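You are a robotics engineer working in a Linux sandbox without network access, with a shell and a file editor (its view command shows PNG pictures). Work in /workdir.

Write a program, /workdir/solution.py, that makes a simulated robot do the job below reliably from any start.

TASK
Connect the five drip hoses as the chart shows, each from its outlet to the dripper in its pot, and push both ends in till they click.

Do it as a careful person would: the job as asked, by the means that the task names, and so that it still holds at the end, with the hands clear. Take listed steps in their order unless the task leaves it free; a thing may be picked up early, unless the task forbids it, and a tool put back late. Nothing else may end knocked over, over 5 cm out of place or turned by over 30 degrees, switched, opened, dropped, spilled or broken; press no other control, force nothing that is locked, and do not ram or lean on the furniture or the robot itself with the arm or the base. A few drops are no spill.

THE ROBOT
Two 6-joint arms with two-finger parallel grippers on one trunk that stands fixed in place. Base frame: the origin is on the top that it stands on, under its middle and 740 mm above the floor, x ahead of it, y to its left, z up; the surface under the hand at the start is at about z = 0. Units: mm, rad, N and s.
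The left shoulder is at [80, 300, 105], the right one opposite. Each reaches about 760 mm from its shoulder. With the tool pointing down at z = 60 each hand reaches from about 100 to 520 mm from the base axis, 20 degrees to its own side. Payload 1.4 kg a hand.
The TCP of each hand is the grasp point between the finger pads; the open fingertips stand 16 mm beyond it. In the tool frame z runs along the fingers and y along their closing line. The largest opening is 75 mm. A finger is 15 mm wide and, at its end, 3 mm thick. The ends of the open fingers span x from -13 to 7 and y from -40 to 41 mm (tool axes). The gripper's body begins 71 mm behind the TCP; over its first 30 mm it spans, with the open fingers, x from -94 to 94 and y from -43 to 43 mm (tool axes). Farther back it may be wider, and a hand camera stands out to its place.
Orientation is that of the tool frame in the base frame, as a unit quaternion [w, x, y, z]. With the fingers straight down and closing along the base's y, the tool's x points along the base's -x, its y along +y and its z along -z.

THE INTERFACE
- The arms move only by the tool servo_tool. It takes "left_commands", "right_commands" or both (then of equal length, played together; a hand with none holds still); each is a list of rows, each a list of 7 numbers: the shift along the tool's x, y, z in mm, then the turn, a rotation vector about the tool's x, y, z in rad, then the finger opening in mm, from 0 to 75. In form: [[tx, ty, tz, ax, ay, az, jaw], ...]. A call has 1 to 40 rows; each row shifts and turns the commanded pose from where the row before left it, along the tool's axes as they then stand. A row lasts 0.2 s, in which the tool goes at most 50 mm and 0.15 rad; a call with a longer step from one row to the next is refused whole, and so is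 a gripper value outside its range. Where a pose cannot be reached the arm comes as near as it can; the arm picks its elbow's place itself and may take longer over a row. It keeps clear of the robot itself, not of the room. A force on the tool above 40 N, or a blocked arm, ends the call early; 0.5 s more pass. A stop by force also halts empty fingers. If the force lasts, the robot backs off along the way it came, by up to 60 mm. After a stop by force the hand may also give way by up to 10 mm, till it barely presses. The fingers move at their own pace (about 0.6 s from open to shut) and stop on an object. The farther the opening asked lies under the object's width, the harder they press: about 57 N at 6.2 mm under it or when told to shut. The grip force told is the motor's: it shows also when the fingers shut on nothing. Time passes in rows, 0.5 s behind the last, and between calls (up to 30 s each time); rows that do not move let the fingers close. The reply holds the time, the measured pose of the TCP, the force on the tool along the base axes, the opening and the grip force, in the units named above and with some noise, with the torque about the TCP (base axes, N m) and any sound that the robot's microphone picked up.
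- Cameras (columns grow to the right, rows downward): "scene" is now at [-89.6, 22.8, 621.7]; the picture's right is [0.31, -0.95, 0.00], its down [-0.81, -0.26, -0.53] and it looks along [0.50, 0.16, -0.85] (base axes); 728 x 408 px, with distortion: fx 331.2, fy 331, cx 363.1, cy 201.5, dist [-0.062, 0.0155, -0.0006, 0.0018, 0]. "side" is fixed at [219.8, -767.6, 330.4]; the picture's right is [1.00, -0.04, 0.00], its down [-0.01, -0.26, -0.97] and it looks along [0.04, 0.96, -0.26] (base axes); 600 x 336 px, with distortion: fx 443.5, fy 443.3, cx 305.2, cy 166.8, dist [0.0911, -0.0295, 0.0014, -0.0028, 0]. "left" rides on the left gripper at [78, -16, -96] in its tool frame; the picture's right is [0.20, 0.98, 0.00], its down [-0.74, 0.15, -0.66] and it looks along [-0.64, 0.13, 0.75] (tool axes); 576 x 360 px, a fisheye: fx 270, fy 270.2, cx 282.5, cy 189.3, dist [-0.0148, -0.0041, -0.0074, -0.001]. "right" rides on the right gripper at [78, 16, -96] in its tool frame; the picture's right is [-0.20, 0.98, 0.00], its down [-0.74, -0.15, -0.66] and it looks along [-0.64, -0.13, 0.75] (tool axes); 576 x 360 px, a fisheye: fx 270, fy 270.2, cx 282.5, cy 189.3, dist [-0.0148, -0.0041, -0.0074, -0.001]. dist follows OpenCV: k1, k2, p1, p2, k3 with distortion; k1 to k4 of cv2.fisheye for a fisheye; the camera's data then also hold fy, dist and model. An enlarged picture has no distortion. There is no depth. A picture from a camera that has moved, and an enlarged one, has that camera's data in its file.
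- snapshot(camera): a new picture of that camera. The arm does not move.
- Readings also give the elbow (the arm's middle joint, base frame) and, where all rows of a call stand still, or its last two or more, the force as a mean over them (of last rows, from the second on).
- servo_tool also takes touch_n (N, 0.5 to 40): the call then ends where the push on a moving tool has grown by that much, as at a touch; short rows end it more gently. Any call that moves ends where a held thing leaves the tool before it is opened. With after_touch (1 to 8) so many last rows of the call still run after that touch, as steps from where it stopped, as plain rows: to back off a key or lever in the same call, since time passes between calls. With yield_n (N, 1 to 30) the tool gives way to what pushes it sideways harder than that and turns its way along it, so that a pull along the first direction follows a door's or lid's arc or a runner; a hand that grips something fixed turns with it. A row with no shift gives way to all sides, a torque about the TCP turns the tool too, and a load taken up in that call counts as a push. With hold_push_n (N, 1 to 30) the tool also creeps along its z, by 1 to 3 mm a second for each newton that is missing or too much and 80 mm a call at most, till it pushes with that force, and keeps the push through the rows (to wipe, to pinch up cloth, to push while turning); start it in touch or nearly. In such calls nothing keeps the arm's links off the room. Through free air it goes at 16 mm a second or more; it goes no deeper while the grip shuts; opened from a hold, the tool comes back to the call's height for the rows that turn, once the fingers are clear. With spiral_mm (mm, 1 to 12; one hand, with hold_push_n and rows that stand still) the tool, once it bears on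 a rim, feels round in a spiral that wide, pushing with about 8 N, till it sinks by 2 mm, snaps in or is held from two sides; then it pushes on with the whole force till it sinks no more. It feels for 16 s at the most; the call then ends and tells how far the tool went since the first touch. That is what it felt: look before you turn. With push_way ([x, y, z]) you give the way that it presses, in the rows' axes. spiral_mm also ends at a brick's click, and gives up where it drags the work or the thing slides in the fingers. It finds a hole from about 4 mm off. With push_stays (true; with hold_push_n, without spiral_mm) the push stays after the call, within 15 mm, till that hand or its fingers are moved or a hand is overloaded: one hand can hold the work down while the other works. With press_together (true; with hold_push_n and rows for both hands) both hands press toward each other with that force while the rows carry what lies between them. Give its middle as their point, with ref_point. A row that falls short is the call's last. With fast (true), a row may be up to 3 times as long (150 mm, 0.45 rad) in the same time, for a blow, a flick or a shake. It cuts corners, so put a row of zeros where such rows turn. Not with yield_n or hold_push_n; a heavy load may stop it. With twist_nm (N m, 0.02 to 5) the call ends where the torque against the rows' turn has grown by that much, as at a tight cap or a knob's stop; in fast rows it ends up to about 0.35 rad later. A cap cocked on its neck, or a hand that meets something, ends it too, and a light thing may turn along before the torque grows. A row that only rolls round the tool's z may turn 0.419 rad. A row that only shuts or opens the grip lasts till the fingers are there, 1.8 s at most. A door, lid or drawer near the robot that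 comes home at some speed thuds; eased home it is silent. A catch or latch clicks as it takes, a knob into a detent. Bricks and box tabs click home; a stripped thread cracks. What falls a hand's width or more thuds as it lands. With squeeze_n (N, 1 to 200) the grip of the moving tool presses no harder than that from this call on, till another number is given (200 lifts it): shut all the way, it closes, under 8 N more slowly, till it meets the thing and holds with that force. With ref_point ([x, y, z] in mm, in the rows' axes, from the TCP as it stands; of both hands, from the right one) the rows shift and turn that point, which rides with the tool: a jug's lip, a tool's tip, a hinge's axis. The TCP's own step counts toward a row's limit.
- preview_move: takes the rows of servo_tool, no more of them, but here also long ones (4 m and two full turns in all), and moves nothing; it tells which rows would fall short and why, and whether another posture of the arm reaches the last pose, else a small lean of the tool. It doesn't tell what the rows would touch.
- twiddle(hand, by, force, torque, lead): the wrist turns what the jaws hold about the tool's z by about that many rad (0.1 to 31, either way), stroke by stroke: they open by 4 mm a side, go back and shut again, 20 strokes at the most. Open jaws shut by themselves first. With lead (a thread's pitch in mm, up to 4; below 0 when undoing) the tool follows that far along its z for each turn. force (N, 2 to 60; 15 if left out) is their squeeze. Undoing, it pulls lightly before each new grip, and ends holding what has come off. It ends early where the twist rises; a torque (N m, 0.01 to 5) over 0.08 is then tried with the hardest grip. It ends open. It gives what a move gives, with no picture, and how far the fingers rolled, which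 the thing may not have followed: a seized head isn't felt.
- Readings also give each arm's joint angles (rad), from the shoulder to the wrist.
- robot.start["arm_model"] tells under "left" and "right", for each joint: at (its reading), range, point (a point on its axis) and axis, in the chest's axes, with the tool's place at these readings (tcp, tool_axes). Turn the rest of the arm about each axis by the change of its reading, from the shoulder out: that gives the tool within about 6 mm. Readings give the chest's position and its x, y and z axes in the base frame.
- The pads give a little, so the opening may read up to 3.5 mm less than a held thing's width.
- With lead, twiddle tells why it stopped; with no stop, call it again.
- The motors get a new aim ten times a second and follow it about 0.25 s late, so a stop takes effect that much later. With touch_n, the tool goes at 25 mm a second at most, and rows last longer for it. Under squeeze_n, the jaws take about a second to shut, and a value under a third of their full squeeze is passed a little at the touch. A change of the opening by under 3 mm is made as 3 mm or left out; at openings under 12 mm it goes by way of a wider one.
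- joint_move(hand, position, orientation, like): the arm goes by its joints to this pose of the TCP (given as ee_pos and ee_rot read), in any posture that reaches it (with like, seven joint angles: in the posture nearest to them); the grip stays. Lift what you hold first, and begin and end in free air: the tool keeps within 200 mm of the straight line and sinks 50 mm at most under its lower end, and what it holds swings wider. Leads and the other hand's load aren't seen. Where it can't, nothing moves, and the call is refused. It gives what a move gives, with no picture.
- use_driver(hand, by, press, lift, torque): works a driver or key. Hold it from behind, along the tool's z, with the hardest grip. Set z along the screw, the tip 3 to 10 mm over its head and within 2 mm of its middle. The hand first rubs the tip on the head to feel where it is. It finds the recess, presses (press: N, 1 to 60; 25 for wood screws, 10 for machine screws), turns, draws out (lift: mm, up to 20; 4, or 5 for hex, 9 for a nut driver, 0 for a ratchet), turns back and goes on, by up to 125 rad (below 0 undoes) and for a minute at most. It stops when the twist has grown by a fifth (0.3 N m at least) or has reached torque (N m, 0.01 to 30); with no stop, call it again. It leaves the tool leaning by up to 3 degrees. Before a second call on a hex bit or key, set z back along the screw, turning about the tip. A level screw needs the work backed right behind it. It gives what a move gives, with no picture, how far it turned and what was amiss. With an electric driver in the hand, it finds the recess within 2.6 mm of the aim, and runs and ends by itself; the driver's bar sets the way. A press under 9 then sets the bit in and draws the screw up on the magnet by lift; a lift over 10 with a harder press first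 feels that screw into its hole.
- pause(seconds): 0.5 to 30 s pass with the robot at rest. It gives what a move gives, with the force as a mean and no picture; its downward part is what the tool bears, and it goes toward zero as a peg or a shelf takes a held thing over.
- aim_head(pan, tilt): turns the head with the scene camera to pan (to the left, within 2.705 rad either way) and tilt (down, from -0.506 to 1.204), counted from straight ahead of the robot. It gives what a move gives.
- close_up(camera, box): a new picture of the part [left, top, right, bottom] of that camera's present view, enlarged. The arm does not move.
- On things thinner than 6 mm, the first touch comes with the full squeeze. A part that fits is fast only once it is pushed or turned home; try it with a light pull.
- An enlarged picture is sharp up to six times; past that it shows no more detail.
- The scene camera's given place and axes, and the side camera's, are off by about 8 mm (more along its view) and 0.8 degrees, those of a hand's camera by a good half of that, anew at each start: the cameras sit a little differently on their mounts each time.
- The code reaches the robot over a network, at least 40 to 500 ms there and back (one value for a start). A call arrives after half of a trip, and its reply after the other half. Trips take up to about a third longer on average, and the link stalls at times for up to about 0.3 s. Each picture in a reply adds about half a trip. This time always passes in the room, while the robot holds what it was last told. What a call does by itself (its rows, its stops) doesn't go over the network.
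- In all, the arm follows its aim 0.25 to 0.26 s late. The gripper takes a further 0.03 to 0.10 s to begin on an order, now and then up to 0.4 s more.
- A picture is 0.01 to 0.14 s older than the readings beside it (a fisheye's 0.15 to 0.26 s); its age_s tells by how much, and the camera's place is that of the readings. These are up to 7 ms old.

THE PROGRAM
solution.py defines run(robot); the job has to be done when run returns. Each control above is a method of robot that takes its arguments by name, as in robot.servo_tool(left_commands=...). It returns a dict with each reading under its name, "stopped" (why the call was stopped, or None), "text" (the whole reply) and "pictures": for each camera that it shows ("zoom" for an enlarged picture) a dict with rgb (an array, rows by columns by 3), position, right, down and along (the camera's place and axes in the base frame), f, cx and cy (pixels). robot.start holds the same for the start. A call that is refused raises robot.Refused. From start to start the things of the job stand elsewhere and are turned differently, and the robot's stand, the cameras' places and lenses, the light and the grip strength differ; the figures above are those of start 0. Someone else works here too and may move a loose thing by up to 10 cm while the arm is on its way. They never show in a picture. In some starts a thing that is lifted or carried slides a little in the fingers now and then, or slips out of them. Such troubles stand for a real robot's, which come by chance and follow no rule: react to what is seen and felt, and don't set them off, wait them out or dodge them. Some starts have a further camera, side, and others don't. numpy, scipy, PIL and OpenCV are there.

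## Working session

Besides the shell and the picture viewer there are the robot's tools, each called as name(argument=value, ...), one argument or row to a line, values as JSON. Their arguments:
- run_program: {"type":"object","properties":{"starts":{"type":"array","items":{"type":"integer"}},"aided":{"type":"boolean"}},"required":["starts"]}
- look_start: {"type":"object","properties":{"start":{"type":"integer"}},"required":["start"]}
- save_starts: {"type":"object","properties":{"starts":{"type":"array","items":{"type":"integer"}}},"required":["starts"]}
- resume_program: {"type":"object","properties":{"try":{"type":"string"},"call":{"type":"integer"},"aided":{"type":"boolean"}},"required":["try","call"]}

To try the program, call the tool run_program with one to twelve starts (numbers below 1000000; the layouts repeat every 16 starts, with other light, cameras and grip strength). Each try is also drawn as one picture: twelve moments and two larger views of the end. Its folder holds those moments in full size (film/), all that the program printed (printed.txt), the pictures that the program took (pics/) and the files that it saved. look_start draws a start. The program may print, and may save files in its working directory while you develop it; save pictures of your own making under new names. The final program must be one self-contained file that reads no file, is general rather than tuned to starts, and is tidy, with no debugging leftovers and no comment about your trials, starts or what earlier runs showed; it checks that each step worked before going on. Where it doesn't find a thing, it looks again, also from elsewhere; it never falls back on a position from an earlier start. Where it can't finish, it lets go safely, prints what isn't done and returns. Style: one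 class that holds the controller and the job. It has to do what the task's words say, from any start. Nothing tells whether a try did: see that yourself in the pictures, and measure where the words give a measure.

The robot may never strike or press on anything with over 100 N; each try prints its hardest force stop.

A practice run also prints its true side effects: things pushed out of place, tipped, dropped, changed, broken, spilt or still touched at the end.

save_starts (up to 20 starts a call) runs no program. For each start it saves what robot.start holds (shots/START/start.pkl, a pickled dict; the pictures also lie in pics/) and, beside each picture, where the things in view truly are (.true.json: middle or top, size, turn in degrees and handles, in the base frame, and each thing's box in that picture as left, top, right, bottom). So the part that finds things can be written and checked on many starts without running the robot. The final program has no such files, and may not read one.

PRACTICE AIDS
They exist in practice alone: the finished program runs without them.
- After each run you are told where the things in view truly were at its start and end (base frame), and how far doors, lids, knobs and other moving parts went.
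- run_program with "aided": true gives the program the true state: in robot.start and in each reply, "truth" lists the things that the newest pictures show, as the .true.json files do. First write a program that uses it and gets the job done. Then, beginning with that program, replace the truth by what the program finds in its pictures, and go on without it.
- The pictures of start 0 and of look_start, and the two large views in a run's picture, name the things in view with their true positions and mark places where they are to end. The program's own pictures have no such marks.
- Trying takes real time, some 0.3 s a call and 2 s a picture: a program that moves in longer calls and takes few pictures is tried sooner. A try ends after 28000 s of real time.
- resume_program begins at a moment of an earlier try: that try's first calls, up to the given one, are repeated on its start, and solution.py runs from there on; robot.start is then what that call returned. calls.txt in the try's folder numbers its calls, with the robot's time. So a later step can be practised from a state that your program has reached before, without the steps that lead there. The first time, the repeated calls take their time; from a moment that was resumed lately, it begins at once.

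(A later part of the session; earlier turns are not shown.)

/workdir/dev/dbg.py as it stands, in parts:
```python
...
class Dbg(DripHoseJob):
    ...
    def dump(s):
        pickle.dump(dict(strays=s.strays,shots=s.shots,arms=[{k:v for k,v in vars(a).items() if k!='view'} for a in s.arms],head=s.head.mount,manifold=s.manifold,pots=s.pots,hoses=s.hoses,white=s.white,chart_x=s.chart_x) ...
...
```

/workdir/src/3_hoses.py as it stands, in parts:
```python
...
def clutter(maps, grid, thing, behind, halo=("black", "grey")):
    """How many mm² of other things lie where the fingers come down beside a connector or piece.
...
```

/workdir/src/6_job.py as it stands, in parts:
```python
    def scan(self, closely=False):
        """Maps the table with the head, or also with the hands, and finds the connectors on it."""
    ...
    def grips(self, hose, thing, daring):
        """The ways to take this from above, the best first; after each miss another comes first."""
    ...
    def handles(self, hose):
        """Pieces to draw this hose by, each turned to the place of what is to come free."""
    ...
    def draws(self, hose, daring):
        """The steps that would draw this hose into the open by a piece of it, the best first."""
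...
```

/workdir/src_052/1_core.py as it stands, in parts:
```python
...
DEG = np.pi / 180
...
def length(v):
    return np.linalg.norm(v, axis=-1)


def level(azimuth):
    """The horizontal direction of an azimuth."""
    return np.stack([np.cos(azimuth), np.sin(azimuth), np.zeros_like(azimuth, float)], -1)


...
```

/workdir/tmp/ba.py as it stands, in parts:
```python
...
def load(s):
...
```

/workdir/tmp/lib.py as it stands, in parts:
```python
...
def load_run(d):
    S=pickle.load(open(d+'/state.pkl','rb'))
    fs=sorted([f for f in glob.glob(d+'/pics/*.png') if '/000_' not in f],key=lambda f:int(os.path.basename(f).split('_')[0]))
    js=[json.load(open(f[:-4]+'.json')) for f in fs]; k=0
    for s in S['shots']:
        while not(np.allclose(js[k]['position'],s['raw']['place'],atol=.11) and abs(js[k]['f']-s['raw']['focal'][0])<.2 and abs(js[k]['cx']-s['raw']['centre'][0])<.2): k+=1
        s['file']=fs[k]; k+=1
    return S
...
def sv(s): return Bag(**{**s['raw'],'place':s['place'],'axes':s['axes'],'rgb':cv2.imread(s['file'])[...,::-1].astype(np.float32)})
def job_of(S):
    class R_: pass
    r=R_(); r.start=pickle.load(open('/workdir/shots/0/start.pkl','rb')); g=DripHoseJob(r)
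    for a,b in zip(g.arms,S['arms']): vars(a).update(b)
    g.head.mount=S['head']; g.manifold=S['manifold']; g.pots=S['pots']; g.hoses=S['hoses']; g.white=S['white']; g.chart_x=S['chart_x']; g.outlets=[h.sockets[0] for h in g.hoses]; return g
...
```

```bash
cd /workdir; tmp/sum.sh 055
```

```text
## 055_start256
[62] brown R o4 [ 295 -190] 10 | w-3.3 T 16: SNAP 28:
[101] green L o1 [208 356] -10 | w-3.4 T 16: 28: 30: 30: 32:4 33:1 34:2 SNAP 35:2
[154] green R MOVE [213 -92] 12 [140 -20] -163 |
[181] green L blue [138 -25] -10 | w-4.1 T 16: SNAP 28:
[217] brown L yellow [259 272] -10 | [219] FAIL The brown hose something lies against it
[226] brown L MOVE [259 272] 12 [200 264] 102 |
[250] brown L yellow [190 268] -10 | w-4.8 T 16: 28: SNAP 30:
[286] black L o2 [259 381] -10 | w-4.3 T 16: SNAP 28:
[328] black R MOVE [298 -48] 12 [140 -20] -148 |
[352] black L red [141 -21] -10 | w-4.7 T 16: 28: 30: 30: SNAP 32:0
[393] grey R o5 [ 251 -187] 10 | w-2.7 T 16: 28: SNAP 30:
[453] white R MOVE [123 169] 5 [145 24] 90 | [456] FAIL The white hose the right arm does not get there
[486] grey L MOVE [174 180] 5 [250 84] 136 |
[510] grey R orange [188 142] 10 | w-3.1 T 16: 28: SNAP 30:
[575] white L MOVE [ 86 -70] 5 [205 -5] -138 |
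[598] white L o3 [175 -36] -10 | w-3.3 T 16: 28: SNAP 30: 
end 664 1117 ring 0.09
## 055_start257
[62] NOTE snag black [ 377.6 -186.4 6. ]
[62] brown R o4 [ 350 -300] 10 | w-2.8 T 16: 28: 30: 30: 32:2 SNAP 33:1 [106] NOTE snag black [371.7 -93.5 6. ]
[107] brown L yellow [309 136] -10 | w-2.7 T 16: SNAP 28: [141] NOTE snag black [371.7 -93.5 6. ]
[141] black R MOVE [358 -71] 5 [265 -35] -29 | [163] !! short right hand out of reach, approached as far as the arm can: row 5 (row 5: the arm would meet the other [166] !! short right hand out of reach, approached as far as the arm can: row 1 (row 1: the arm would meet the other [168] FAIL The black hose the right arm stopped: out of reach [171] !! short left hand out of reach, approached as far as the arm can: row 6 (row 6: the arm would meet the other  [171] FAIL Backing away the left arm stopped: out of reach [178] !! short right hand out of reach, approached as far as the arm can: row 3 (row 3: the arm would meet the other [178] FAIL Backing away the right arm stopped: out of reach [180] !! short right hand out of reach, approached as far as the arm can: row 4 (row 4: the arm would meet the other [180] FAIL Backing away the right arm stopped: out of reach [185] !! short right hand out of reach, approached as far as the arm can: row 3 (row 3: the arm would meet the other [185] FAIL Backing away the right arm stopped: out of reach [188] !! short left hand out of reach, approached as far as the arm can: row 1 (row 1: the arm would meet the other  [189] FAIL Parking the left arm stopped: out of reach [190] !! short left hand out of reach, approached as far as the arm can: row 1 (row 1: the arm would meet the other  [191] FAIL Parking the left arm stopped: out of reach [192] !! short left hand out of reach, approached as far as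 the arm can: row 1 (row 1: the arm would meet the other  [193] FAIL Parking the left arm stopped: out of reach [193] FAIL Parking the left arm cannot be parked [195] !! short right hand out of reach, approached as far as the arm can: row 4 (row 4: the arm would meet the other [195] FAIL Letting go the right arm stopped: out of reach 
end 195 319 ring 
## 055_start258
[60] NOTE snag black [310.6 -60.5 6. ]
[60] green R o1 [ 287 -284] 40 | [79] !! row 24 (right hand): the arm was blocked None w-2.6 T 16: SNAP 28: [95] NOTE snag black [312. -71.5 6. ]
[95] green L MOVE [277 150] 12 [140 -35] -153 | [104] FAIL The green hose it was not taken cleanly [113] NOTE snag black [312.6 -60.7 6. ]
[113] green L MOVE [282 107] 5 [265 219] -78 | [126] FAIL The green hose it was not taken cleanly [134] NOTE snag black [312. -60.5 6. ]
[134] black R MOVE [ 315 -114] 5 [ 235 -185] 58 | [161] FAIL The black hose it was not taken cleanly [170] !! servo_tool None thud
[174] brown R o4 [ 199 -125] 10 | w-2.9 T 16: SNAP 28:
[216] brown L yellow [246 321] -10 | w-4.9 T 16: SNAP 28:
[254] white L o3 [196 167] -10 | w-3.8 T 16: 28: 30: 30: 32:4 SNAP 33:1
[298] white R MOVE [ 251 -252] 12 [ 215 -200] -88 |
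[322] white R purple [ 207 -199] 10 | w-4.9 T 16: SNAP 28:
[360] grey L o5 [179 305] -10 | [363] FAIL The grey hose the left arm does not get there
[370] black R o2 [ 269 -316] 10 | w-3.3 T 16: 28: SNAP 30:
[423] black L red [307 -76] -10 | [425] FAIL The black hose it is not where it was seen
[432] grey L o5 [179 305] -10 | [435] FAIL The grey hose the left arm does not get there
[442] grey L MOVE [179 305] 12 [215 249] 68 |
[465] grey L o5 [209 258] -10 | w-3.4 T 16: 28: 30: 30: 32:4 SNAP 33:2
[511] grey R orange [ 60 -113] 10 | w0.2 w-3.4 T 16: 28: 30: 30: 32:2 33:4 34:4 35:3 35:3 35:3 35:3 SNAP 35:3
[575] green L MOVE [266 144] 12 [125 39] -144 |
[600] green L blue [124 49] -20 | w-4.9 T 16: SNAP 28: 
end 655 1257 ring 
## 055_start264
[62] white L o3 [202 327] -10 | w-4.5 T 16: SNAP 28:
[99] white R purple [ 234 -124] 10 | [101] FAIL The white hose something lies against it
[108] white R MOVE [ 234 -124] 12 [ 155 -125] -151 |
[133] white R purple [ 152 -131] 10 | w-4.8 T 16: SNAP 28:
[168] brown R o4 [ 327 -129] 10 | w-2.7 T 16: 28: SNAP 30:
[204] brown L yellow [276 277] -10 | w-4.5 T 16: SNAP 28:
[239] grey L o5 [245 228] -10 | w-4.2 T 16: SNAP 28:
[275] grey R orange [ 208 -217] 10 | w-4.4 T 16: SNAP 28:
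[313] black L MOVE [352 246] 12 [230 189] 110 |
[335] black L o2 [226 188] -10 | w-3.3 T 16: SNAP 28:
[371] green R o1 [ 399 -266] 20 | w-4.2 T 16: SNAP 28:
[407] green L MOVE [366 62] 12 [200 -65] -140 |
[435] green L blue [196 -49] -20 | w0. w-0.9 [470] !! row 24 (left hand): the arm was blocked None w-3.5 T 16: 28: 30: 30: 32:2 [482] !! row 7 (left hand): the arm was blocked None 33:1 [484] !! row 10 (left hand): the arm was blocked None 34:3 [486] !! row 10 (left hand): the arm was blocked None 35:3 [488] !! row 10 (left hand): the arm was blocked None 35:3 [490] !! row 11 (left hand): the arm was blocked None 35:4 [492] !! row 12 (left hand): the arm was blocked None 35:5 [494] !! row 13 (left hand): the arm was blocked snap 35:3 [499] NOTE stray [ 0.2 0.1 -0.1 0.1 0.2 0. ] 14.038054943150449
[504] black R MOVE [ 373 -206] 12 [ 200 -110] -140 |
[527] black R MOVE [270 -75] 12 [ 200 -110] -140 |
[550] black R MOVE [270 -11] 12 [170 -65] -151 |
[574] black L red [197 -52] -10 | w-3.5 T 16: 28: SNAP 30: 
end 621 1012 ring 0.32
## 055_start266
[62] brown R o4 [ 193 -174] 10 | w-4.4 T 16: SNAP 28:
[102] brown L yellow [193 282] -10 | w-4.2 T 16: 28: 30: 30: 32:7 33:4 SNAP 34:0
[151] green L o1 [231 152] -10 | w-3.9 T 16: SNAP 28:
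[207] green R MOVE [ 212 -220] 12 [ 140 -110] -150 |
[231] green L blue [ 140 -115] -10 | w-4.7 T 16: SNAP 28:
[265] grey R o5 [ 254 -325] 10 | w-4.7 T 16: SNAP 28:
[308] grey L orange [147 92] -40 | w-2.7 T 16: SNAP 28:
[344] black L o2 [249 260] -10 | w-3.2 T 16: 28: 30: 30: SNAP 32:2
[386] black R MOVE [ 274 -180] 12 [ 155 -110] -154 |
[409] black L red [ 154 -112] -40 | w-3.4 T 16: 28: 30: 30: 32:1 SNAP 33:2
[466] white R MOVE [131 179] 5 [250 84] 116 |
[489] white L MOVE [201 188] 5 [220 69] 104 |
[513] white L MOVE [ 97 -111] 12 [ 170 -200] -97 |
[541] white R o3 [ 167 -200] 10 | w-3.8 T 16: 28: 30: 30: 32:4 SNAP 33:1
[584] white L MOVE [251 95] 5 [265 -50] 110 |
[609] white R purple [241 -3] 10 | w-3.2 T 16: SNAP 28: 
end 654 997 ring 0.23
## 055_start268
[62] brown R o4 [ 282 -129] 10 | w-2.7 T 16: SNAP 28:
[100] brown L yellow [252 321] -10 | w-3.3 T 16: 28: 30: 30: SNAP 32:3
[139] green L o1 [181 240] -10 | w-3. T 16: 28: 30: 30: SNAP 32:2
[181] green L MOVE [ 257 -122] 12 [110 69] -158 |
[207] green L blue [110 79] -10 | w0.2 w-3.5 T 16: 28: 30: 30: 32:2 33:5 34:6 35:4 35:3 35:4 35:6 35:3 35:2 35:4 [267] !! row 8 (left hand): the arm was blocked snap 42:3
[276] black L o2 [305 284] -10 | w-3.3 T 16: 28: SNAP 30:
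[313] black R MOVE [ 333 -148] 12 [110 84] -171 |
[337] black L red [117 82] -10 | w-3.1 T 16: 28: SNAP 30:
[373] white R o3 [ 179 -256] 10 | w-3.4 T 16: SNAP 28:
[408] white L MOVE [201 159] 5 [145 9] 96 |
[431] white L MOVE [137 52] 12 [125 -50] -177 |
[455] white R purple [128 -46] 10 | w-3.7 T 16: SNAP 28:
[489] grey R MOVE [207 -71] 12 [260 -65] -52 |
[511] grey R o5 [258 -67] 10 | w-4.1 T 16: SNAP 28:
[549] grey L MOVE [221 247] 5 [130 114] 78 |
[575] grey L orange [140 164] -30 | [594] !! row 24 (left hand): the arm was blocked None w-3.6 T 16: 28: 30: 30: [604] !! row 7 (left hand): the arm was blocked None 32:5 [606] !! row 11 (left hand): the arm was blocked snap 33:3 
end 622 920 ring 0.36
```

```bash
cd /workdir; tail -30 runs/055_start256/log.txt | cut -c1-200; cat tmp/tops.py; cat tmp/t10.py; cat tmp/lib.py
```

```text
[600 1008] seen [-0.3 -0.7  0. ] 0.0 0.94 clutter 0.0
[606 1013] down off [ 0.2 -0.5 -0.5] w 23.7 F [-1.7, 3.0, 3.7]
[607 1015] shut off [ 0.7 -1.2 -0.3] w 11.0 F [-2.2, 0.7, 2.2]
[609 1017] pin 0 [0.4 0.2 0.2] [ 0.3 -0.1 -0.6] 0.59
[612 1023] pin 0 [ 0.1 -0.   0. ] [ 0.5 -0.1 -1.1] 0.62
[612 1023] socket [ 3.4  1.4 -4.5] 0.57
[614 1025] pin 0 [-0.1  0.1 -0.1] [ 0.5 -0.1 -0.9] 0.67
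[614 1025] socket [-0.2 -0.4 -0.2] 0.58
[618 1028] pin 0 [-0.1 -0.  -0. ] [ 0.1 -0.  -0.2] 0.68
[618 1028] socket [-0.5 -0.7  0. ] 0.58
[626 1036] lowered off [-0.9  0.1 -1.7] w 11.0 F [-2.9, 1.7, 2.4]
[628 1043] worked off [-1.9 -1.  -3.3] w 11.0 F [-0.2, 1.4, 0.1]
[630 1046] pivoted off [-3.3  1.7 -1.7] w 26.0 F [-2.9, 1.4, -1.6]
[631 1046] tilt 
[633 1051] push 16 1 0  off [-4.2  0.1 -3.8] w 11.0 F [2.3, -2.2, 15.3]
[634 1053] push 28 2 0  off [-5.4 -0.1 -6. ] w 11.0 F [1.3, -0.6, 14.8]
[635 1053] !! servo_tool None snap
[635 1055] push 30 4.5 0  off [ -5.4  -0.2 -10.3] w 11.0 F [2.7, -2.5, 13.9]
[641 1065] digits [-0.1 -0.   0. ]
[643 1065] green 0 []
[643 1065] black 0 []
[643 1065] white 0 []
[643 1065] brown 0 []
[643 1065] grey 0 []
[644 1065] digits [-0.1 -0.   0. ]
[664 1117] green 0 []
[664 1117] black 0 []
[664 1117] white 0 [(150, 328, 121, 0.93, 20)]
[664 1117] brown 0 []
[664 1117] grey 0 []
exec(open('/workdir/tmp/lib.py').read())
# usage: tops.py run cols mm_per_px n1,n2,...   top views of the table scans that end at about these calls
r=sorted(glob.glob('/workdir/runs/'+sys.argv[1]+'*'))[-1]; S=load_run(r)
L=[s for s in S['shots'] if s['tag']=='table' and s['zoom'] and s['cam']=='scene']
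grid=grid_round(np.array([290,0,6.]),(230,420),float(sys.argv[3])); ims=[]
def wide(s): return s['raw']['focal'][0]<560
pairs=[(a,b) for a,b in zip(L,L[1:]) if b['n']==a['n']+1 and abs(a['raw']['focal'][0]-b['raw']['focal'][0])<40 and a['raw']['centre'][0]<b['raw']['centre'][0]-150]
for n in map(int,sys.argv[4].split(',')):
    a,b=min(pairs,key=lambda p:abs(p[1]['n']-n))
    i=[sample(sv(s).rgb,project(sv(s),grid)) for s in (a,b)]
    im=bgr(np.where((grid[...,1:2]<0),i[0],i[1])[::-1,::-1]); cv2.putText(im,str(b['n']),(3,20),0,.7,(0,255,255),2); ims.append(im)
sheet(ims,int(sys.argv[2]))
exec(open('/workdir/tmp/lib.py').read())
# plan offline from a run's table pictures (index of the first of the two halves)
for name in sys.argv[1].split(','):
    r=sorted(glob.glob('/workdir/runs/'+name+'*'))[-1]; S=load_run(r); g=job_of(S); g.say=lambda *a:print(*a) if len(sys.argv)>3 else 0
    L=[s for s in S['shots'] if s['tag']=='table' and s['zoom']]
    k=int(sys.argv[2])
    views=iter([sv(s) for s in L[k:][:2]]); g.look=lambda *a:next(views); g.park=lambda a:0; g.find_manifold=lambda:0; g.check_sockets=lambda s:0; g.find_pots=lambda n:0
    if k==1: g.place_manifold(digit_row(sv(L[0])))
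    for h in g.hoses:
        h.misses=[]; h.setbacks=0; h.rank=0
        if k==1:
            for x in h.sockets: x.plugged=x.taken=False; x.failed=[]
            h.snag=g.manifold.place; h.draws=0
    sc=g.scan; g.scan=lambda closely=False: print('closely') if closely else sc()
    t=time.time(); step=g.next_step()
    print(name,[(h.colour,h.rank,len(h.ends),h.snag is not None) for h in g.hoses],'%.1fs'%(time.time()-t),step and (step.hose.colour,step.arm.name,step.act.__name__,*(('PLUG', step.socket.name, step.thing and step.thing.middle, round(step.heading / DEG)) if hasattr(step, 'socket') else ('MOVE', step.thing.middle, step.thing.width, step.flip,step.place, round(step.azimuth / DEG)))))
import glob,json,pickle,sys,time
exec(compile(''.join(open(f).read() for f in sorted(glob.glob('/workdir/src/*.py'))),'SRC','exec'))
np.set_printoptions(precision=2,suppress=True,linewidth=170)
def lv(path):
    p=json.load(open(path[:-4]+'.json')); p['rgb']=cv2.imread(path)[...,::-1]; return view_of(p)
def bgr(v): return np.clip(getattr(v,'rgb',v),0,255).astype(np.uint8)[...,::-1].copy()
def mark(im,p,c=(0,0,255),s=9):
    for u in np.reshape(p,(-1,2)): cv2.drawMarker(im,tuple(int(round(x)) for x in u),c,0,s)
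def sheet(ims,cols,out='/workdir/tmp/a.png',scale=1):
    h=max(i.shape[0] for i in ims); w=max(i.shape[1] for i in ims); M=np.zeros((-(-len(ims)//cols)*h,cols*w,3),np.uint8)
    for k,i in enumerate(ims): M[k//cols*h:,k%cols*w:][:i.shape[0],:i.shape[1]]=i
    cv2.imwrite(out,cv2.resize(M,None,fx=scale,fy=scale,interpolation=cv2.INTER_AREA if scale<1 else cv2.INTER_LINEAR))
import os
def load_run(d):
    S=pickle.load(open(d+'/state.pkl','rb'))
    fs=sorted([f for f in glob.glob(d+'/pics/*.png') if '/000_' not in f],key=lambda f:int(os.path.basename(f).split('_')[0]))
    js=[json.load(open(f[:-4]+'.json')) for f in fs]; k=0
    for s in S['shots']:
        while not(np.allclose(js[k]['position'],s['raw']['place'],atol=.11) and abs(js[k]['f']-s['raw']['focal'][0])<.2 and abs(js[k]['cx']-s['raw']['centre'][0])<.2): k+=1
        s['file']=fs[k]; k+=1
    return S
def shot(S,n): return [s for s in S['shots'] if s['n']==n][0]
def sv(s): return Bag(**{**s['raw'],'place':s['place'],'axes':s['axes'],'rgb':cv2.imread(s['file'])[...,::-1].astype(np.float32)})
def job_of(S):
    class R_: pass
    r=R_(); r.start=pickle.load(open('/workdir/shots/0/start.pkl','rb')); g=DripHoseJob(r)
    for a,b in zip(g.arms,S['arms']): vars(a).update(b)
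    g.head.mount=S['head']; g.manifold=S['manifold']; g.pots=S['pots']; g.hoses=S['hoses']; g.white=S['white']; g.chart_x=S['chart_x']; g.outlets=[h.sockets[0] for h in g.hoses]; return g
def true_ends(T):
    out=[]
    for t in T:
        if t['name'].endswith('connector'):
            col=t['name'].split()[0]; hs=[x for x in T if x['name']==col+' drip hose']; cc=np.array(t['centre'])
            if not hs: continue
            e=min(hs[0]['corners'],key=lambda k:np.linalg.norm(k-cc)); dd=unit((cc-e)*FLAT); a=np.radians(t['yaw'])
            out.append((col,cc,max([level(a+k*np.pi/2) for k in range(4)],key=lambda v:v@dd)))
    return out
RUNS=['019_start4','020_start17','020_start18','020_start53','020_start90','020_start109','020_start126','022_start35','023_start71','023_start144','023_start156']
```

View /workdir/runs/055_start256/film.png

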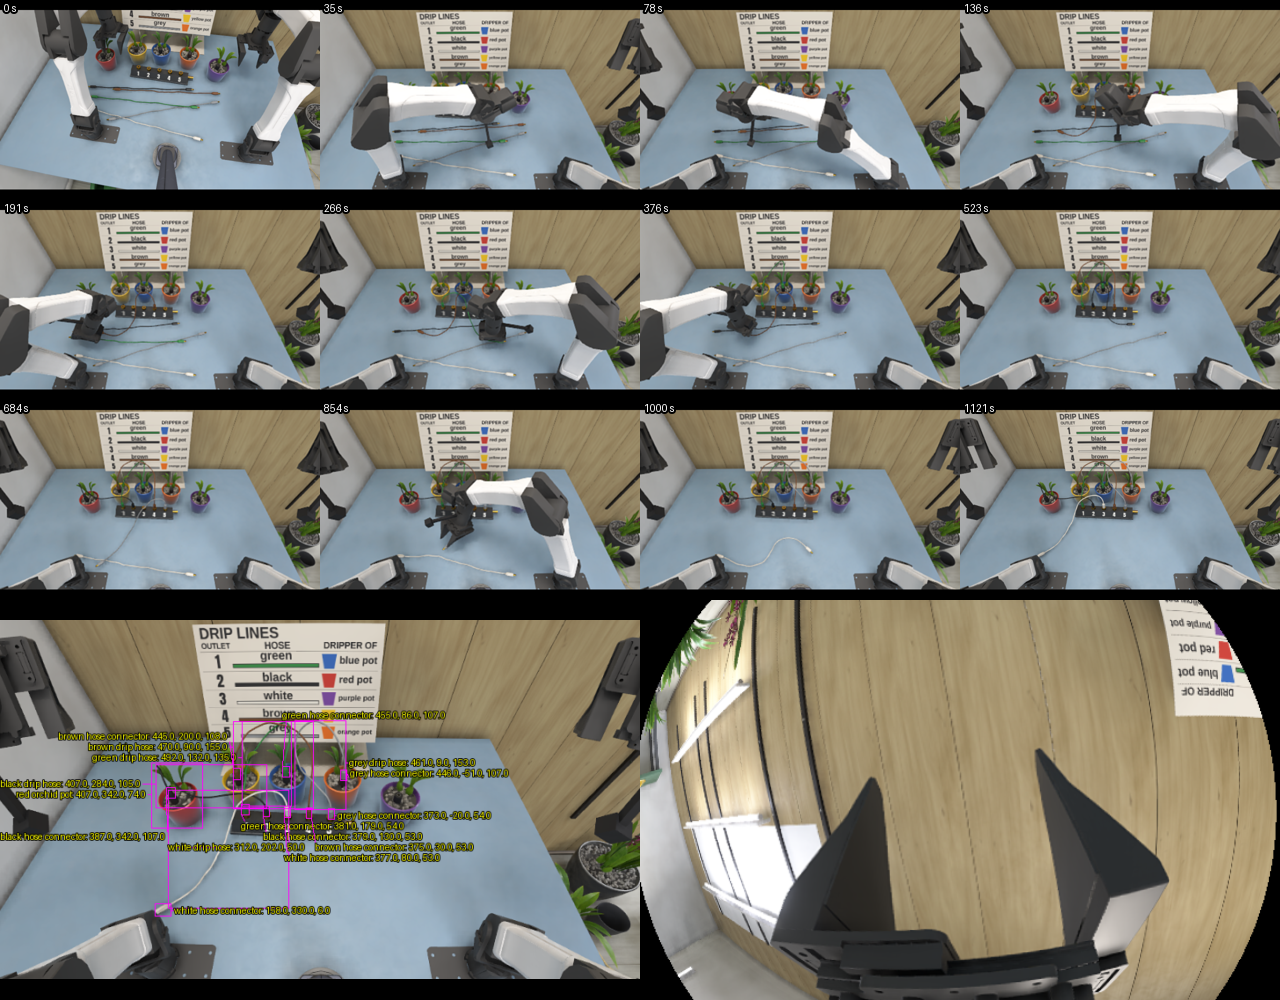

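```bash
cd /workdir; cat > tmp/t17.py <<'E'
exec(open('/workdir/tmp/lib.py').read())
r=sorted(glob.glob('/workdir/runs/'+sys.argv[1]+'*'))[-1]; S=load_run(r); g=job_of(S); g.say=lambda *a:0
L=[s for s in S['shots'] if s['tag'] in('table','fly') and s['zoom'] and s['cam']=='scene']
k=int(sys.argv[2])
views=iter([sv(s) for s in L[k:][:2]]); g.look=lambda *a:next(views); g.park=lambda a:0; g.find_manifold=lambda:0; g.check_sockets=lambda s:0; g.find_pots=lambda n:0
g.scan()
h=[h for h in g.hoses if h.colour==sys.argv[3]][0]
print(h.misses,h.draws,h.setbacks,h.snag,[(e.middle,e.azimuth/DEG,e.hemmed) for e in h.ends])
for p,stuck in g.handles(h):
    print(p.middle[:2],'az %d run %d'%(p.azimuth/DEG,p.run),'sc %.2f'%p.score,'clut',clutter(g.maps,g.grid,p,9),[(x.arm.name,round(x.spare)) for x in g.grips(h,p,4)])
for s in g.draws(h,2): print(s.thing.middle,s.place); break
E
python3 tmp/t17.py 055_start256 -2 white; python3 tmp/tops.py 055_start256 3 2 450,570,597,643
```

```text
[] 2 1.6 None []
[470.28 155.08] az 100 run 139 sc 0.50 clut 0.0 []
[472.65 141.73] az 94 run 126 sc 0.76 clut 0.0 []
```

View /workdir/tmp/a.png

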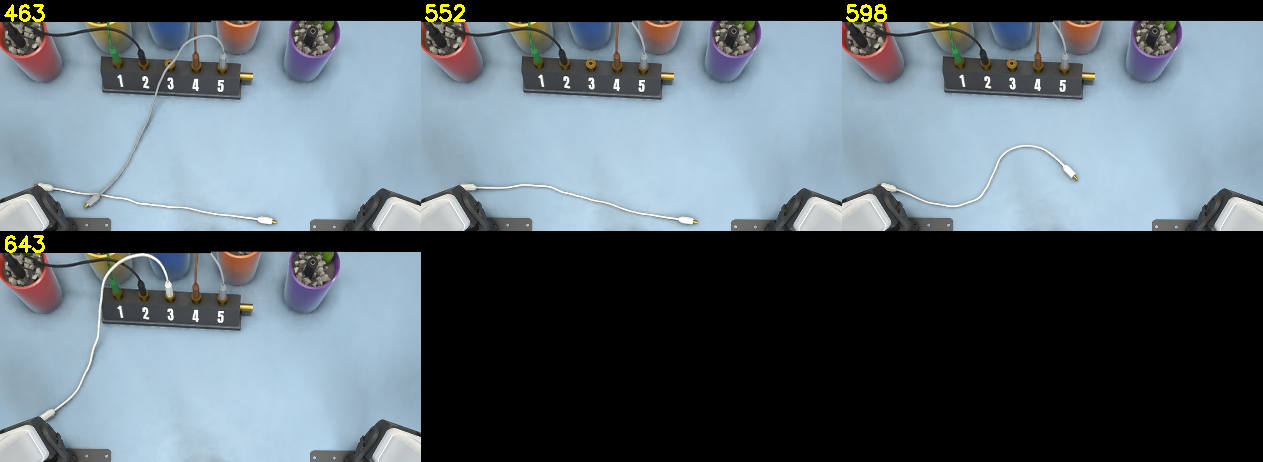

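```bash
cd /workdir; sed -n '/^\[141/,$p' runs/055_start257/log.txt | cut -c1-230 | head -50; cat tmp/show.py
```

```text
[141 244] NOTE snag black [371.7 -93.5   6. ]
[141 244] green 0 [(271, 158, 92, 1.14, 0), (294, -293, -87, 1.08, 0)]
[141 244] black -1000 [(391, 211, 84, 0.96, 0)]
[141 244] white 0 [(271, -176, -92, 1.04, 133), (219, 274, 99, 1.03, 0)]
[141 244] brown 0 []
[141 244] grey 0 [(127, 213, 106, 1.06, 0), (247, -224, -75, 0.98, 0)]
[141 244] == black right MOVE [358.8 -71.1   6. ] 5.0 [265.  -35.5   6. ] -29
[143 254] socket [ 1.7  1.2 -4.4] 0.54
[147 260] hold off [-0.  -0.8  1.8] w 29.8 F [-2.1, 0.6, 2.9]
[149 263] lifting 6 off [-3.7  0.4  3.6] w 18.3 F [-0.4, -0.2, -10.9]
[150 264] lifting 8 off [-4.1  0.7  6.8] w 18.3 F [-3.5, 2.2, -14.3]
[151 265] lifting 10 off [-3.6  0.7  8.2] w 18.3 F [2.1, -2.1, -11.8]
[152 266] lifting 12 off [-3.7 -0.6  8.6] w 18.3 F [-4.2, 1.6, -15.7]
[153 267] lifting 14 off [-0.2 -0.2 12.3] w 18.3 F [2.1, -3.0, -13.8]
[154 268] lifting 16 off [ 1.9 -1.  15.2] w 18.3 F [-1.7, 0.2, -15.0]
[157 274] seen [-6.5 -3.1  0. ] -5.0 1.00 clutter 0.0
[163 279] !! short right hand out of reach, approached as far as the arm can: row 5 (row 5: the arm would meet the other arm; short by 5.0 mm and 0.017 rad)
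[163 281] down off [-2.3 -0.4 -3.3] w 23.9 F [-1.5, -1.3, 0.6]
[164 283] shut off [-2.8 -1.  -4.6] w 1.6 F [-2.2, -2.3, -0.5]
[166 284] !! short right hand out of reach, approached as far as the arm can: row 1 (row 1: the arm would meet the other arm; short by 11.0 mm and 0.017 rad)
[168 288] set down off [-1.6  1.2  1.1] w 18.3 F [0.1, 0.1, 2.1]
[168 288] FAIL The black hose the right arm stopped: out of reach
[171 290] !! short left hand out of reach, approached as far as the arm can: row 6 (row 6: the arm would meet the other arm; short by 9.0 mm and 0.0 rad)
[171 292] FAIL Backing away the left arm stopped: out of reach
[178 299] !! short right hand out of reach, approached as far as the arm can: row 3 (row 3: the arm would meet the other arm; short by 4.0 mm and 0.017 rad)
[178 301] FAIL Backing away the right arm stopped: out of reach
[180 302] !! short right hand out of reach, approached as far as the arm can: row 4 (row 4: the arm would meet the other arm; short by 10.0 mm and 0.0 rad)
[180 303] FAIL Backing away the right arm stopped: out of reach
[185 308] !! short right hand out of reach, approached as far as the arm can: row 3 (row 3: the arm would meet the other arm; short by 6.0 mm and 0.017 rad)
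[185 309] FAIL Backing away the right arm stopped: out of reach
[188 311] !! short left hand out of reach, approached as far as the arm can: row 1 (row 1: the arm would meet the other arm; short by 34.0 mm and 0.0 rad)
[189 313] FAIL Parking the left arm stopped: out of reach
[190 313] !! short left hand out of reach, approached as far as the arm can: row 1 (row 1: the arm would meet the other arm; short by 33.0 mm and 0.0 rad)
[191 315] FAIL Parking the left arm stopped: out of reach
[192 315] !! short left hand out of reach, approached as far as the arm can: row 1 (row 1: the arm would meet the other arm; short by 35.0 mm and 0.0 rad)
[193 317] FAIL Parking the left arm stopped: out of reach
[193 317] FAIL Parking the left arm cannot be parked
[195 318] !! short right hand out of reach, approached as far as the arm can: row 4 (row 4: the arm would meet the other arm; short by 19.0 mm and 0.0 rad)
[195 319] FAIL Letting go the right arm stopped: out of reach
exec(open('/workdir/tmp/lib.py').read())
# usage: show.py run cols width tag1,tag2 [slice]
r=sorted(glob.glob('/workdir/runs/'+sys.argv[1]+'*'))[-1]; S=load_run(r); tags=sys.argv[4].split(','); W=int(sys.argv[3]); ims=[]
L=[s for s in S['shots'] if (s['zoom'] or s['tag']=='pick') and any(s['tag'].startswith(t) for t in tags)]
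if len(sys.argv)>5: L=eval('L['+sys.argv[5]+']')
for s in L:
    im=cv2.imread(s['file']); k=W/im.shape[1]; im=cv2.resize(im,None,fx=k,fy=k,interpolation=cv2.INTER_AREA)
    if s['cam']!='scene': im=im[::-1,::-1].copy()
    cv2.putText(im,'%d %s'%(s['n'],s['tag']),(3,14),0,.45,(0,255,255),1); ims.append(im)
sheet(ims,int(sys.argv[2]))
```

View /workdir/runs/055_start257/film.png

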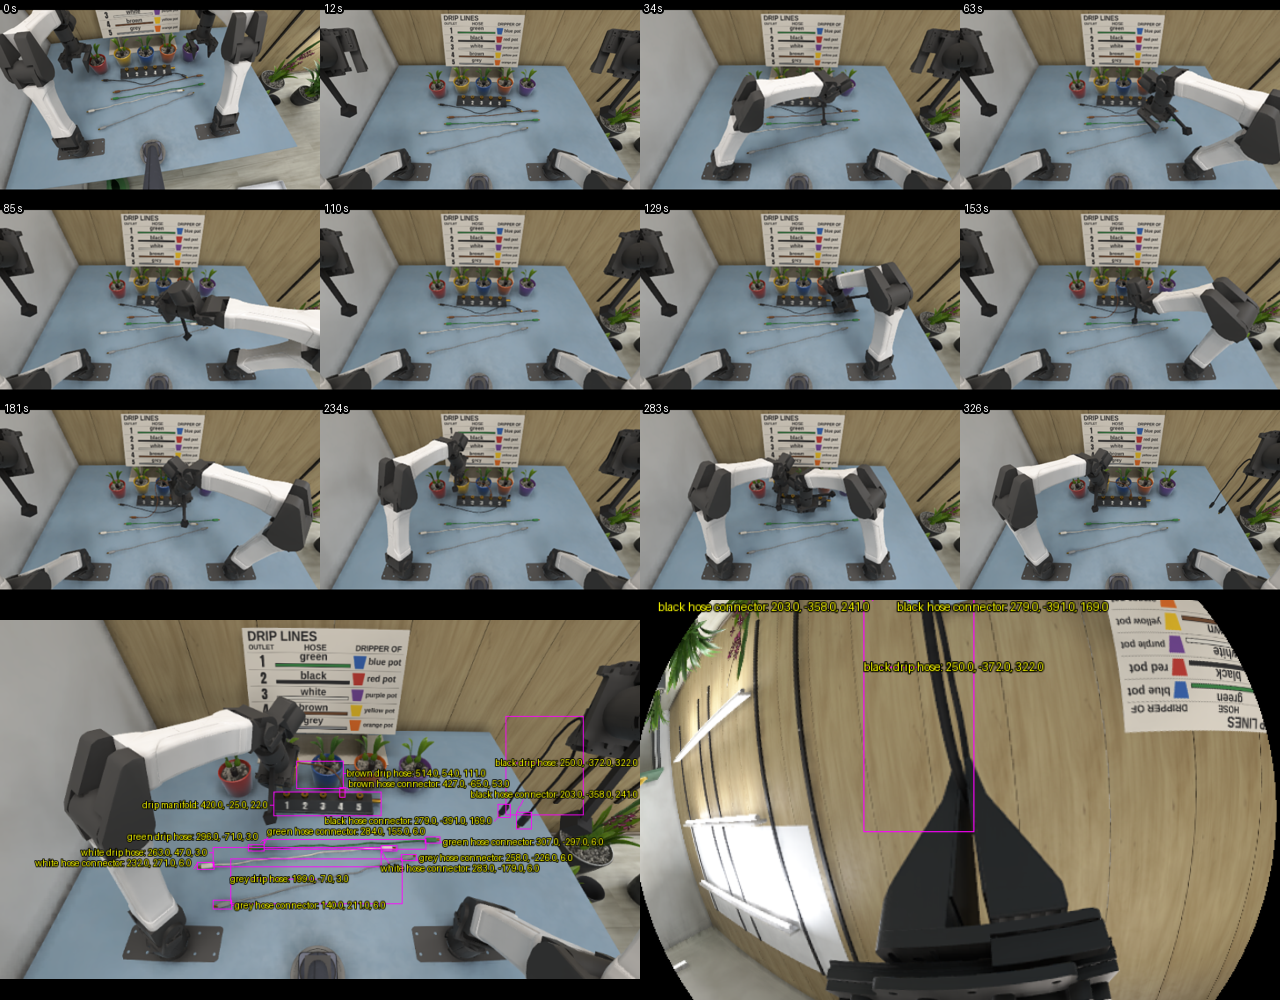

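```bash
cd /workdir; python3 tmp/tops.py 055_start257 2 1.3 62,141; cp tmp/a.png tmp/b.png; python3 tmp/tops.py 055_start258 2 1.3 60,95,113,134,174,216,360,423; cp tmp/a.png tmp/c.png
```

```text
(no output)
```

View /workdir/tmp/b.png

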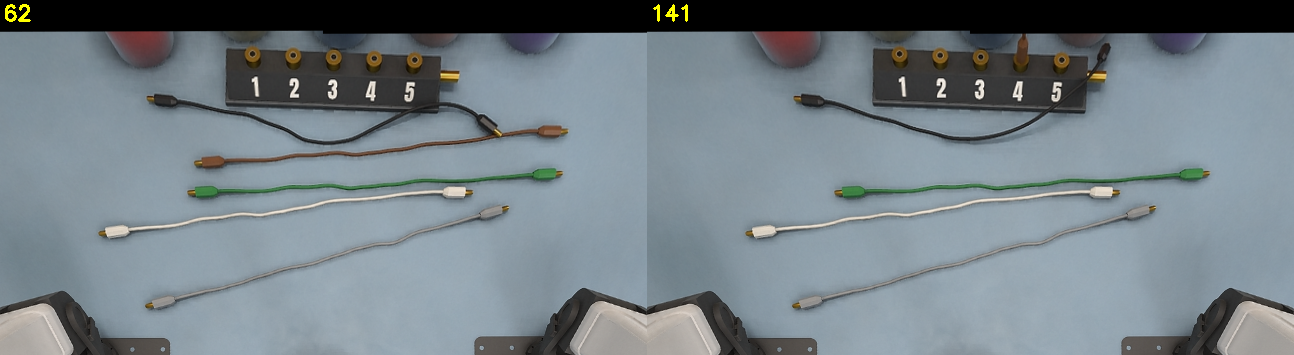

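View /workdir/tmp/c.png

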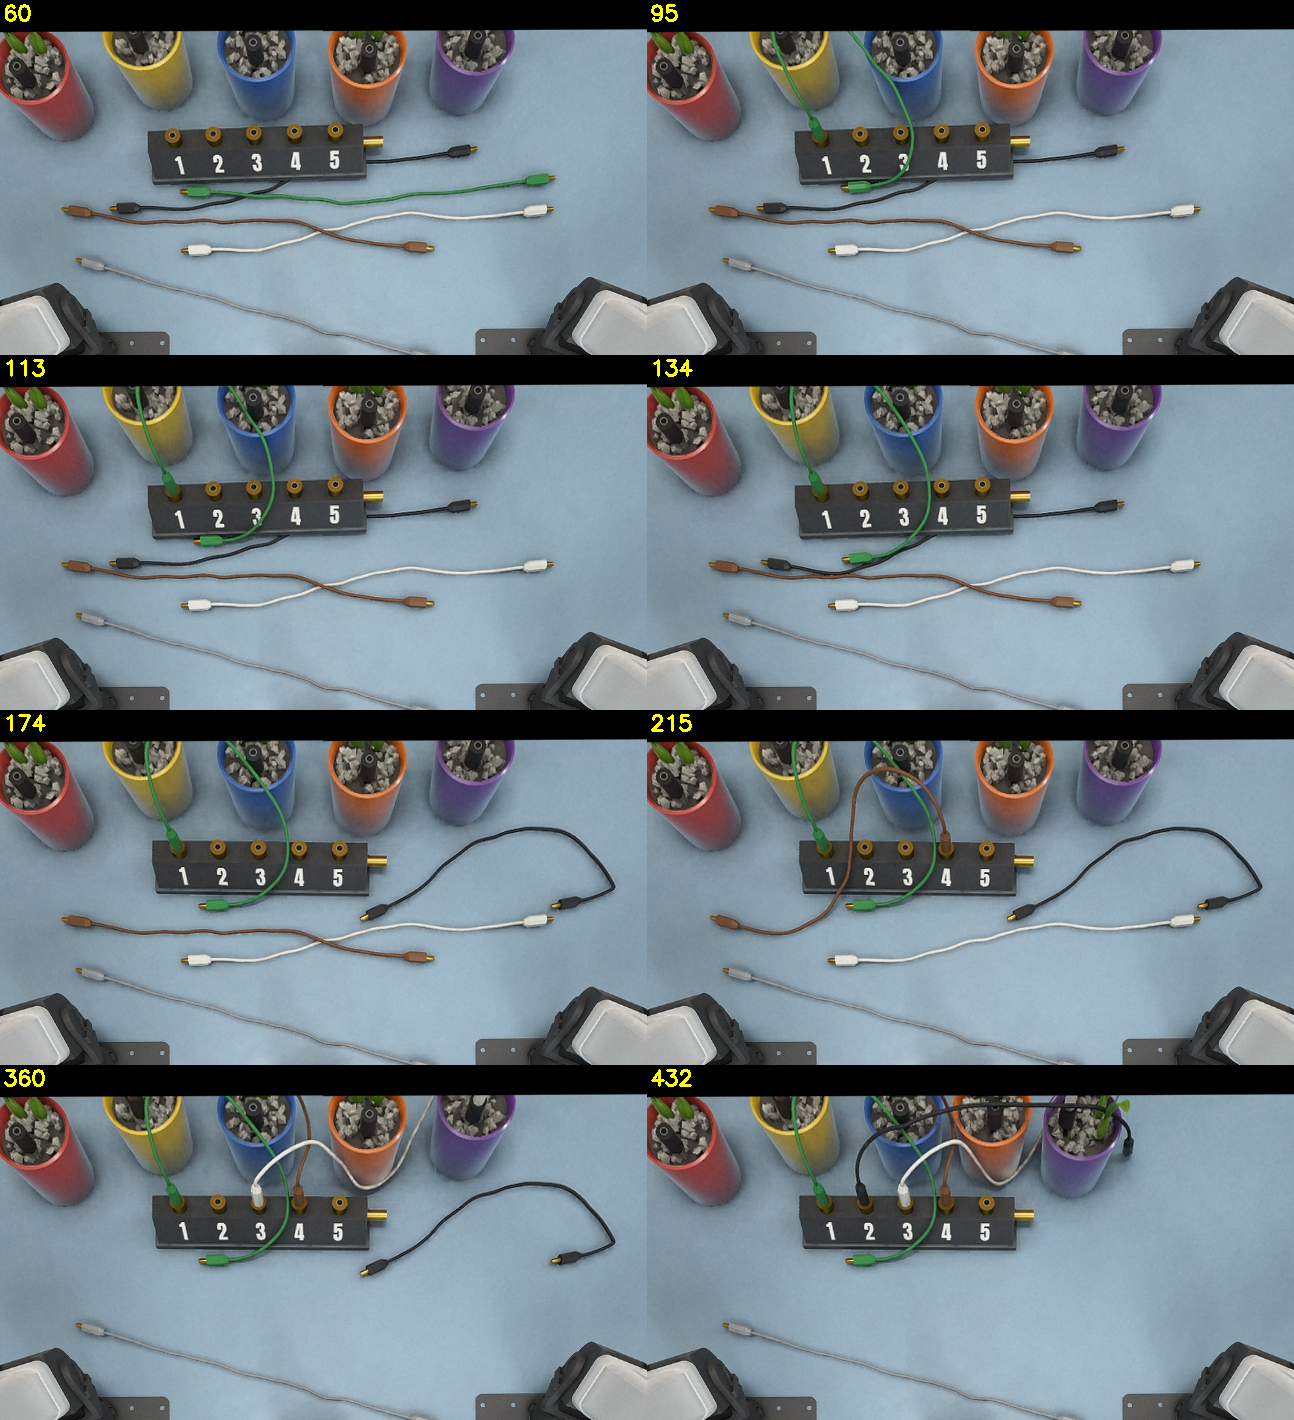

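```bash
cd /workdir; sed -n '/^\[95 /,/^\[174 /p' runs/055_start258/log.txt | grep -v 'digits\| \(green\|black\|white\|brown\|grey\) -\?[0-9]* \[' | cut -c1-200 | head -60; sed -n '158,172p' runs/055_start258/calls.txt | cut -c1-200; grep -h "shut off" runs/05*/log.txt | awk '{for(i=1;i<=NF;i++) if($i=="w") print $(i+1)}' | sort -n | uniq -c | head -30
```

```text
[95 194] NOTE snag black [312.  -71.5   6. ]
[95 194] == green left MOVE [277.3 150.5   6. ] 12.0 [140.  -35.5   6. ] -153
[97 204] seen [2.3 1.3 0. ] 1.2 1.08 clutter 19.0
[103 212] down off [-4.2 -0.3 -0.2] w 24.1 F [-2.7, -0.6, 9.6]
[104 214] shut off [-2. -0.  2.] w 0.0 F [-1.7, -0.4, 9.2]
[104 214] FAIL The green hose it was not taken cleanly
[113 225] NOTE snag black [312.6 -60.7   6. ]
[113 225] == green left MOVE [282.9 107.    6. ] 5.0 [265.  219.5   6. ] -78
[115 235] seen [1.3 0.3 0. ] 0.0 0.98 clutter 106.0
[125 247] down off [-4.9 -1.7  2.8] w 23.8 F [-5.1, 3.0, 7.4]
[126 250] shut off [-0.4 -0.2 -2.3] w 0.0 F [-1.1, 1.0, 2.0]
[126 250] FAIL The green hose it was not taken cleanly
[134 260] NOTE snag black [312.  -60.5   6. ]
[134 260] == black right MOVE [ 315.  -114.3    6. ] 5.0 [ 235.  -185.5    6. ] 58
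[136 268] socket [ 3.7  1.7 -4.3] 0.45
[141 276] hold off [-1.1 -0.1  1.7] w 30.0 F [-2.2, 0.9, 2.6]
[143 279] lifting 6 off [-3.1  0.9  3.1] w 18.5 F [-1.7, 3.9, -15.9]
[144 280] lifting 8 off [-2.4  1.3  3.8] w 18.5 F [-0.7, 0.6, -16.5]
[145 282] lifting 10 off [-3.1  1.4  4.6] w 18.5 F [-0.6, 2.6, -17.7]
[146 283] lifting 12 off [-2.9  0.5  4.9] w 18.5 F [0.3, 1.1, -17.9]
[147 284] lifting 14 off [-3.5  1.5  6.9] w 18.5 F [-0.6, 0.1, -20.5]
[148 285] lifting 16 off [-2.8  0.8  7.4] w 18.5 F [-0.6, 0.7, -21.0]
[149 286] lifting 18 off [-0.8 -0.3  9.8] w 18.5 F [0.4, 0.9, -20.7]
[150 287] lifting 20 off [ 3.  -3.8 12.9] w 18.5 F [-0.2, 0.3, -21.4]
[151 288] lifting 22 off [ 5.6 -6.2 17.2] w 18.5 F [2.5, -2.1, -19.4]
[154 295] seen [5.  5.3 0. ] 5.0 1.00 clutter 0.0
[159 301] down off [-1.  -0.8 -5.3] w 24.1 F [1.8, 0.6, 0.4]
[160 303] shut off [-0.6 -1.3 -5.3] w 0.6 F [-0.7, -0.5, 3.3]
[161 306] set down off [ 1.  -4.   1.1] w 18.5 F [0.5, -0.3, -1.1]
[161 306] FAIL The black hose it was not taken cleanly
[170 321] !! servo_tool None thud
158 299.3 s servo_tool
159 301.0 s servo_tool
160 303.1 s servo_tool
161 305.6 s servo_tool
162 306.7 s servo_tool
163 308.4 s servo_tool
164 311.2 s servo_tool
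165 312.3 s servo_tool
166 314.0 s servo_tool
167 315.5 s servo_tool
168 319.9 s servo_tool
169 321.0 s joint_move
170 326.5 s servo_tool
171 327.6 s joint_move
172 328.1 s close_up
      7 0.0
      1 0.6
      1 0.9
      1 1.1
      2 1.4
      2 1.5
      3 1.6
      3 1.7
      3 1.8
      4 1.9
      3 2.0
      1 2.2
      3 2.3
      1 2.4
      5 2.5
      1 10.4
      1 10.6
     10 10.8
     40 10.9
     93 11.0
     62 11.1
     74 11.2
     14 11.3
      1 11.5
```

```bash
cd /workdir; cat > tmp/t18.py <<'E'
exec(open('/workdir/tmp/lib.py').read())
import re
rows=[]
for r in sorted(glob.glob('/workdir/runs/0[345]*')):
    try: S=pickle.load(open(r+'/state.pkl','rb')); L=open(r+'/log.txt').read().split('\n')
    except Exception: continue
    if not any('adjust' in l for l in L): continue
    M=S['manifold']; ends={}; done={}; pend=None
    for l in L:
        m=re.match(r'\[(\d+) \d+\] (green|black|white|brown|grey) (?:-?\d+ )?(\[.*\])$',l)
        if m:
            try: ends[m[2]]=eval(m[3])
            except Exception: pass
            continue
        m=re.match(r'\[(\d+) \d+\] == (\w+) (\w+) (PLUG|MOVE) (.*)',l)
        if 'FAIL' in l and pend: pend=None
        if m:
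            if pend:
                pend['after']=ends[pend['c']]; pend['next']=(m[2]==pend['c'],m[4],' 5.0 ' in m[5]); rows.append(pend); pend=None
            c=m[2]
            if m[4]=='PLUG' and c not in done and '[' in m[5]:
                a=np.array([float(x) for x in m[5].split('[')[1].split(']')[0].split()])
                h=[h for h in S['hoses'] if h.colour==c][0]; sock=[k for k in h.sockets if k.name in m[5]][0]
                B=[e for e in ends[c] if length(np.array(e[:2])-a[:2])>20]
                pend=dict(run=os.path.basename(r),n=m[1],c=c,arm=m[3],A=a[:2],B=B[0] if B else None,o=sock.place[:2],M=M,pot=bool(sock.pot))
        if 'snap' in l and pend: done[pend['c']]=1
pickle.dump(rows,open('tmp/first.pkl','wb')); print(len(rows))
im=np.full((1000,1500,3),255,np.uint8)
def px(p): return (int(750-p[1]*1.5),int(200-p[0]*1.9))
seen=set()
for w in rows:
    o=w['o']; key=(int(w['run'].split('start')[1])%16,w['c'],w['arm'])
    if w['B'] is None or w['pot']: continue
    B=np.array(w['B'][:2])-o; col=(0,160,0) if w['next'][:2]==(True,'PLUG') else (255,120,0) if w['next'][0] and not w['next'][2] else (0,0,255)
    if not w['after']: cv2.drawMarker(im,px(B),(0,0,255),1,14,2); print('lost',w['run'],w['n'],w['c'],w['arm'],'A',w['A']-o,'B',B); continue
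    C=np.array(w['after'][0][:2])-o; az=w['after'][0][2]*DEG
    cv2.line(im,px(B),px(C),(190,190,190),1); cv2.circle(im,px(B),3,(0,0,0) if w['arm']=='left' else (200,0,200),-1); cv2.circle(im,px(C),4,col,-1); cv2.line(im,px(C),px(C+12*level(az)[:2]),col,1)
cv2.drawMarker(im,px((0,0)),(0,0,0),0,20,2); cv2.line(im,px((-34,-400)),px((-34,400)),(0,0,0),1)
for R in(100,200,300): cv2.ellipse(im,px((0,0)),(int(R*1.5),int(R*1.9)),0,0,360,(220,220,220),1)
cv2.imwrite('tmp/a.png',im[60:830])
E
python3 tmp/t18.py
```

```text
181
```

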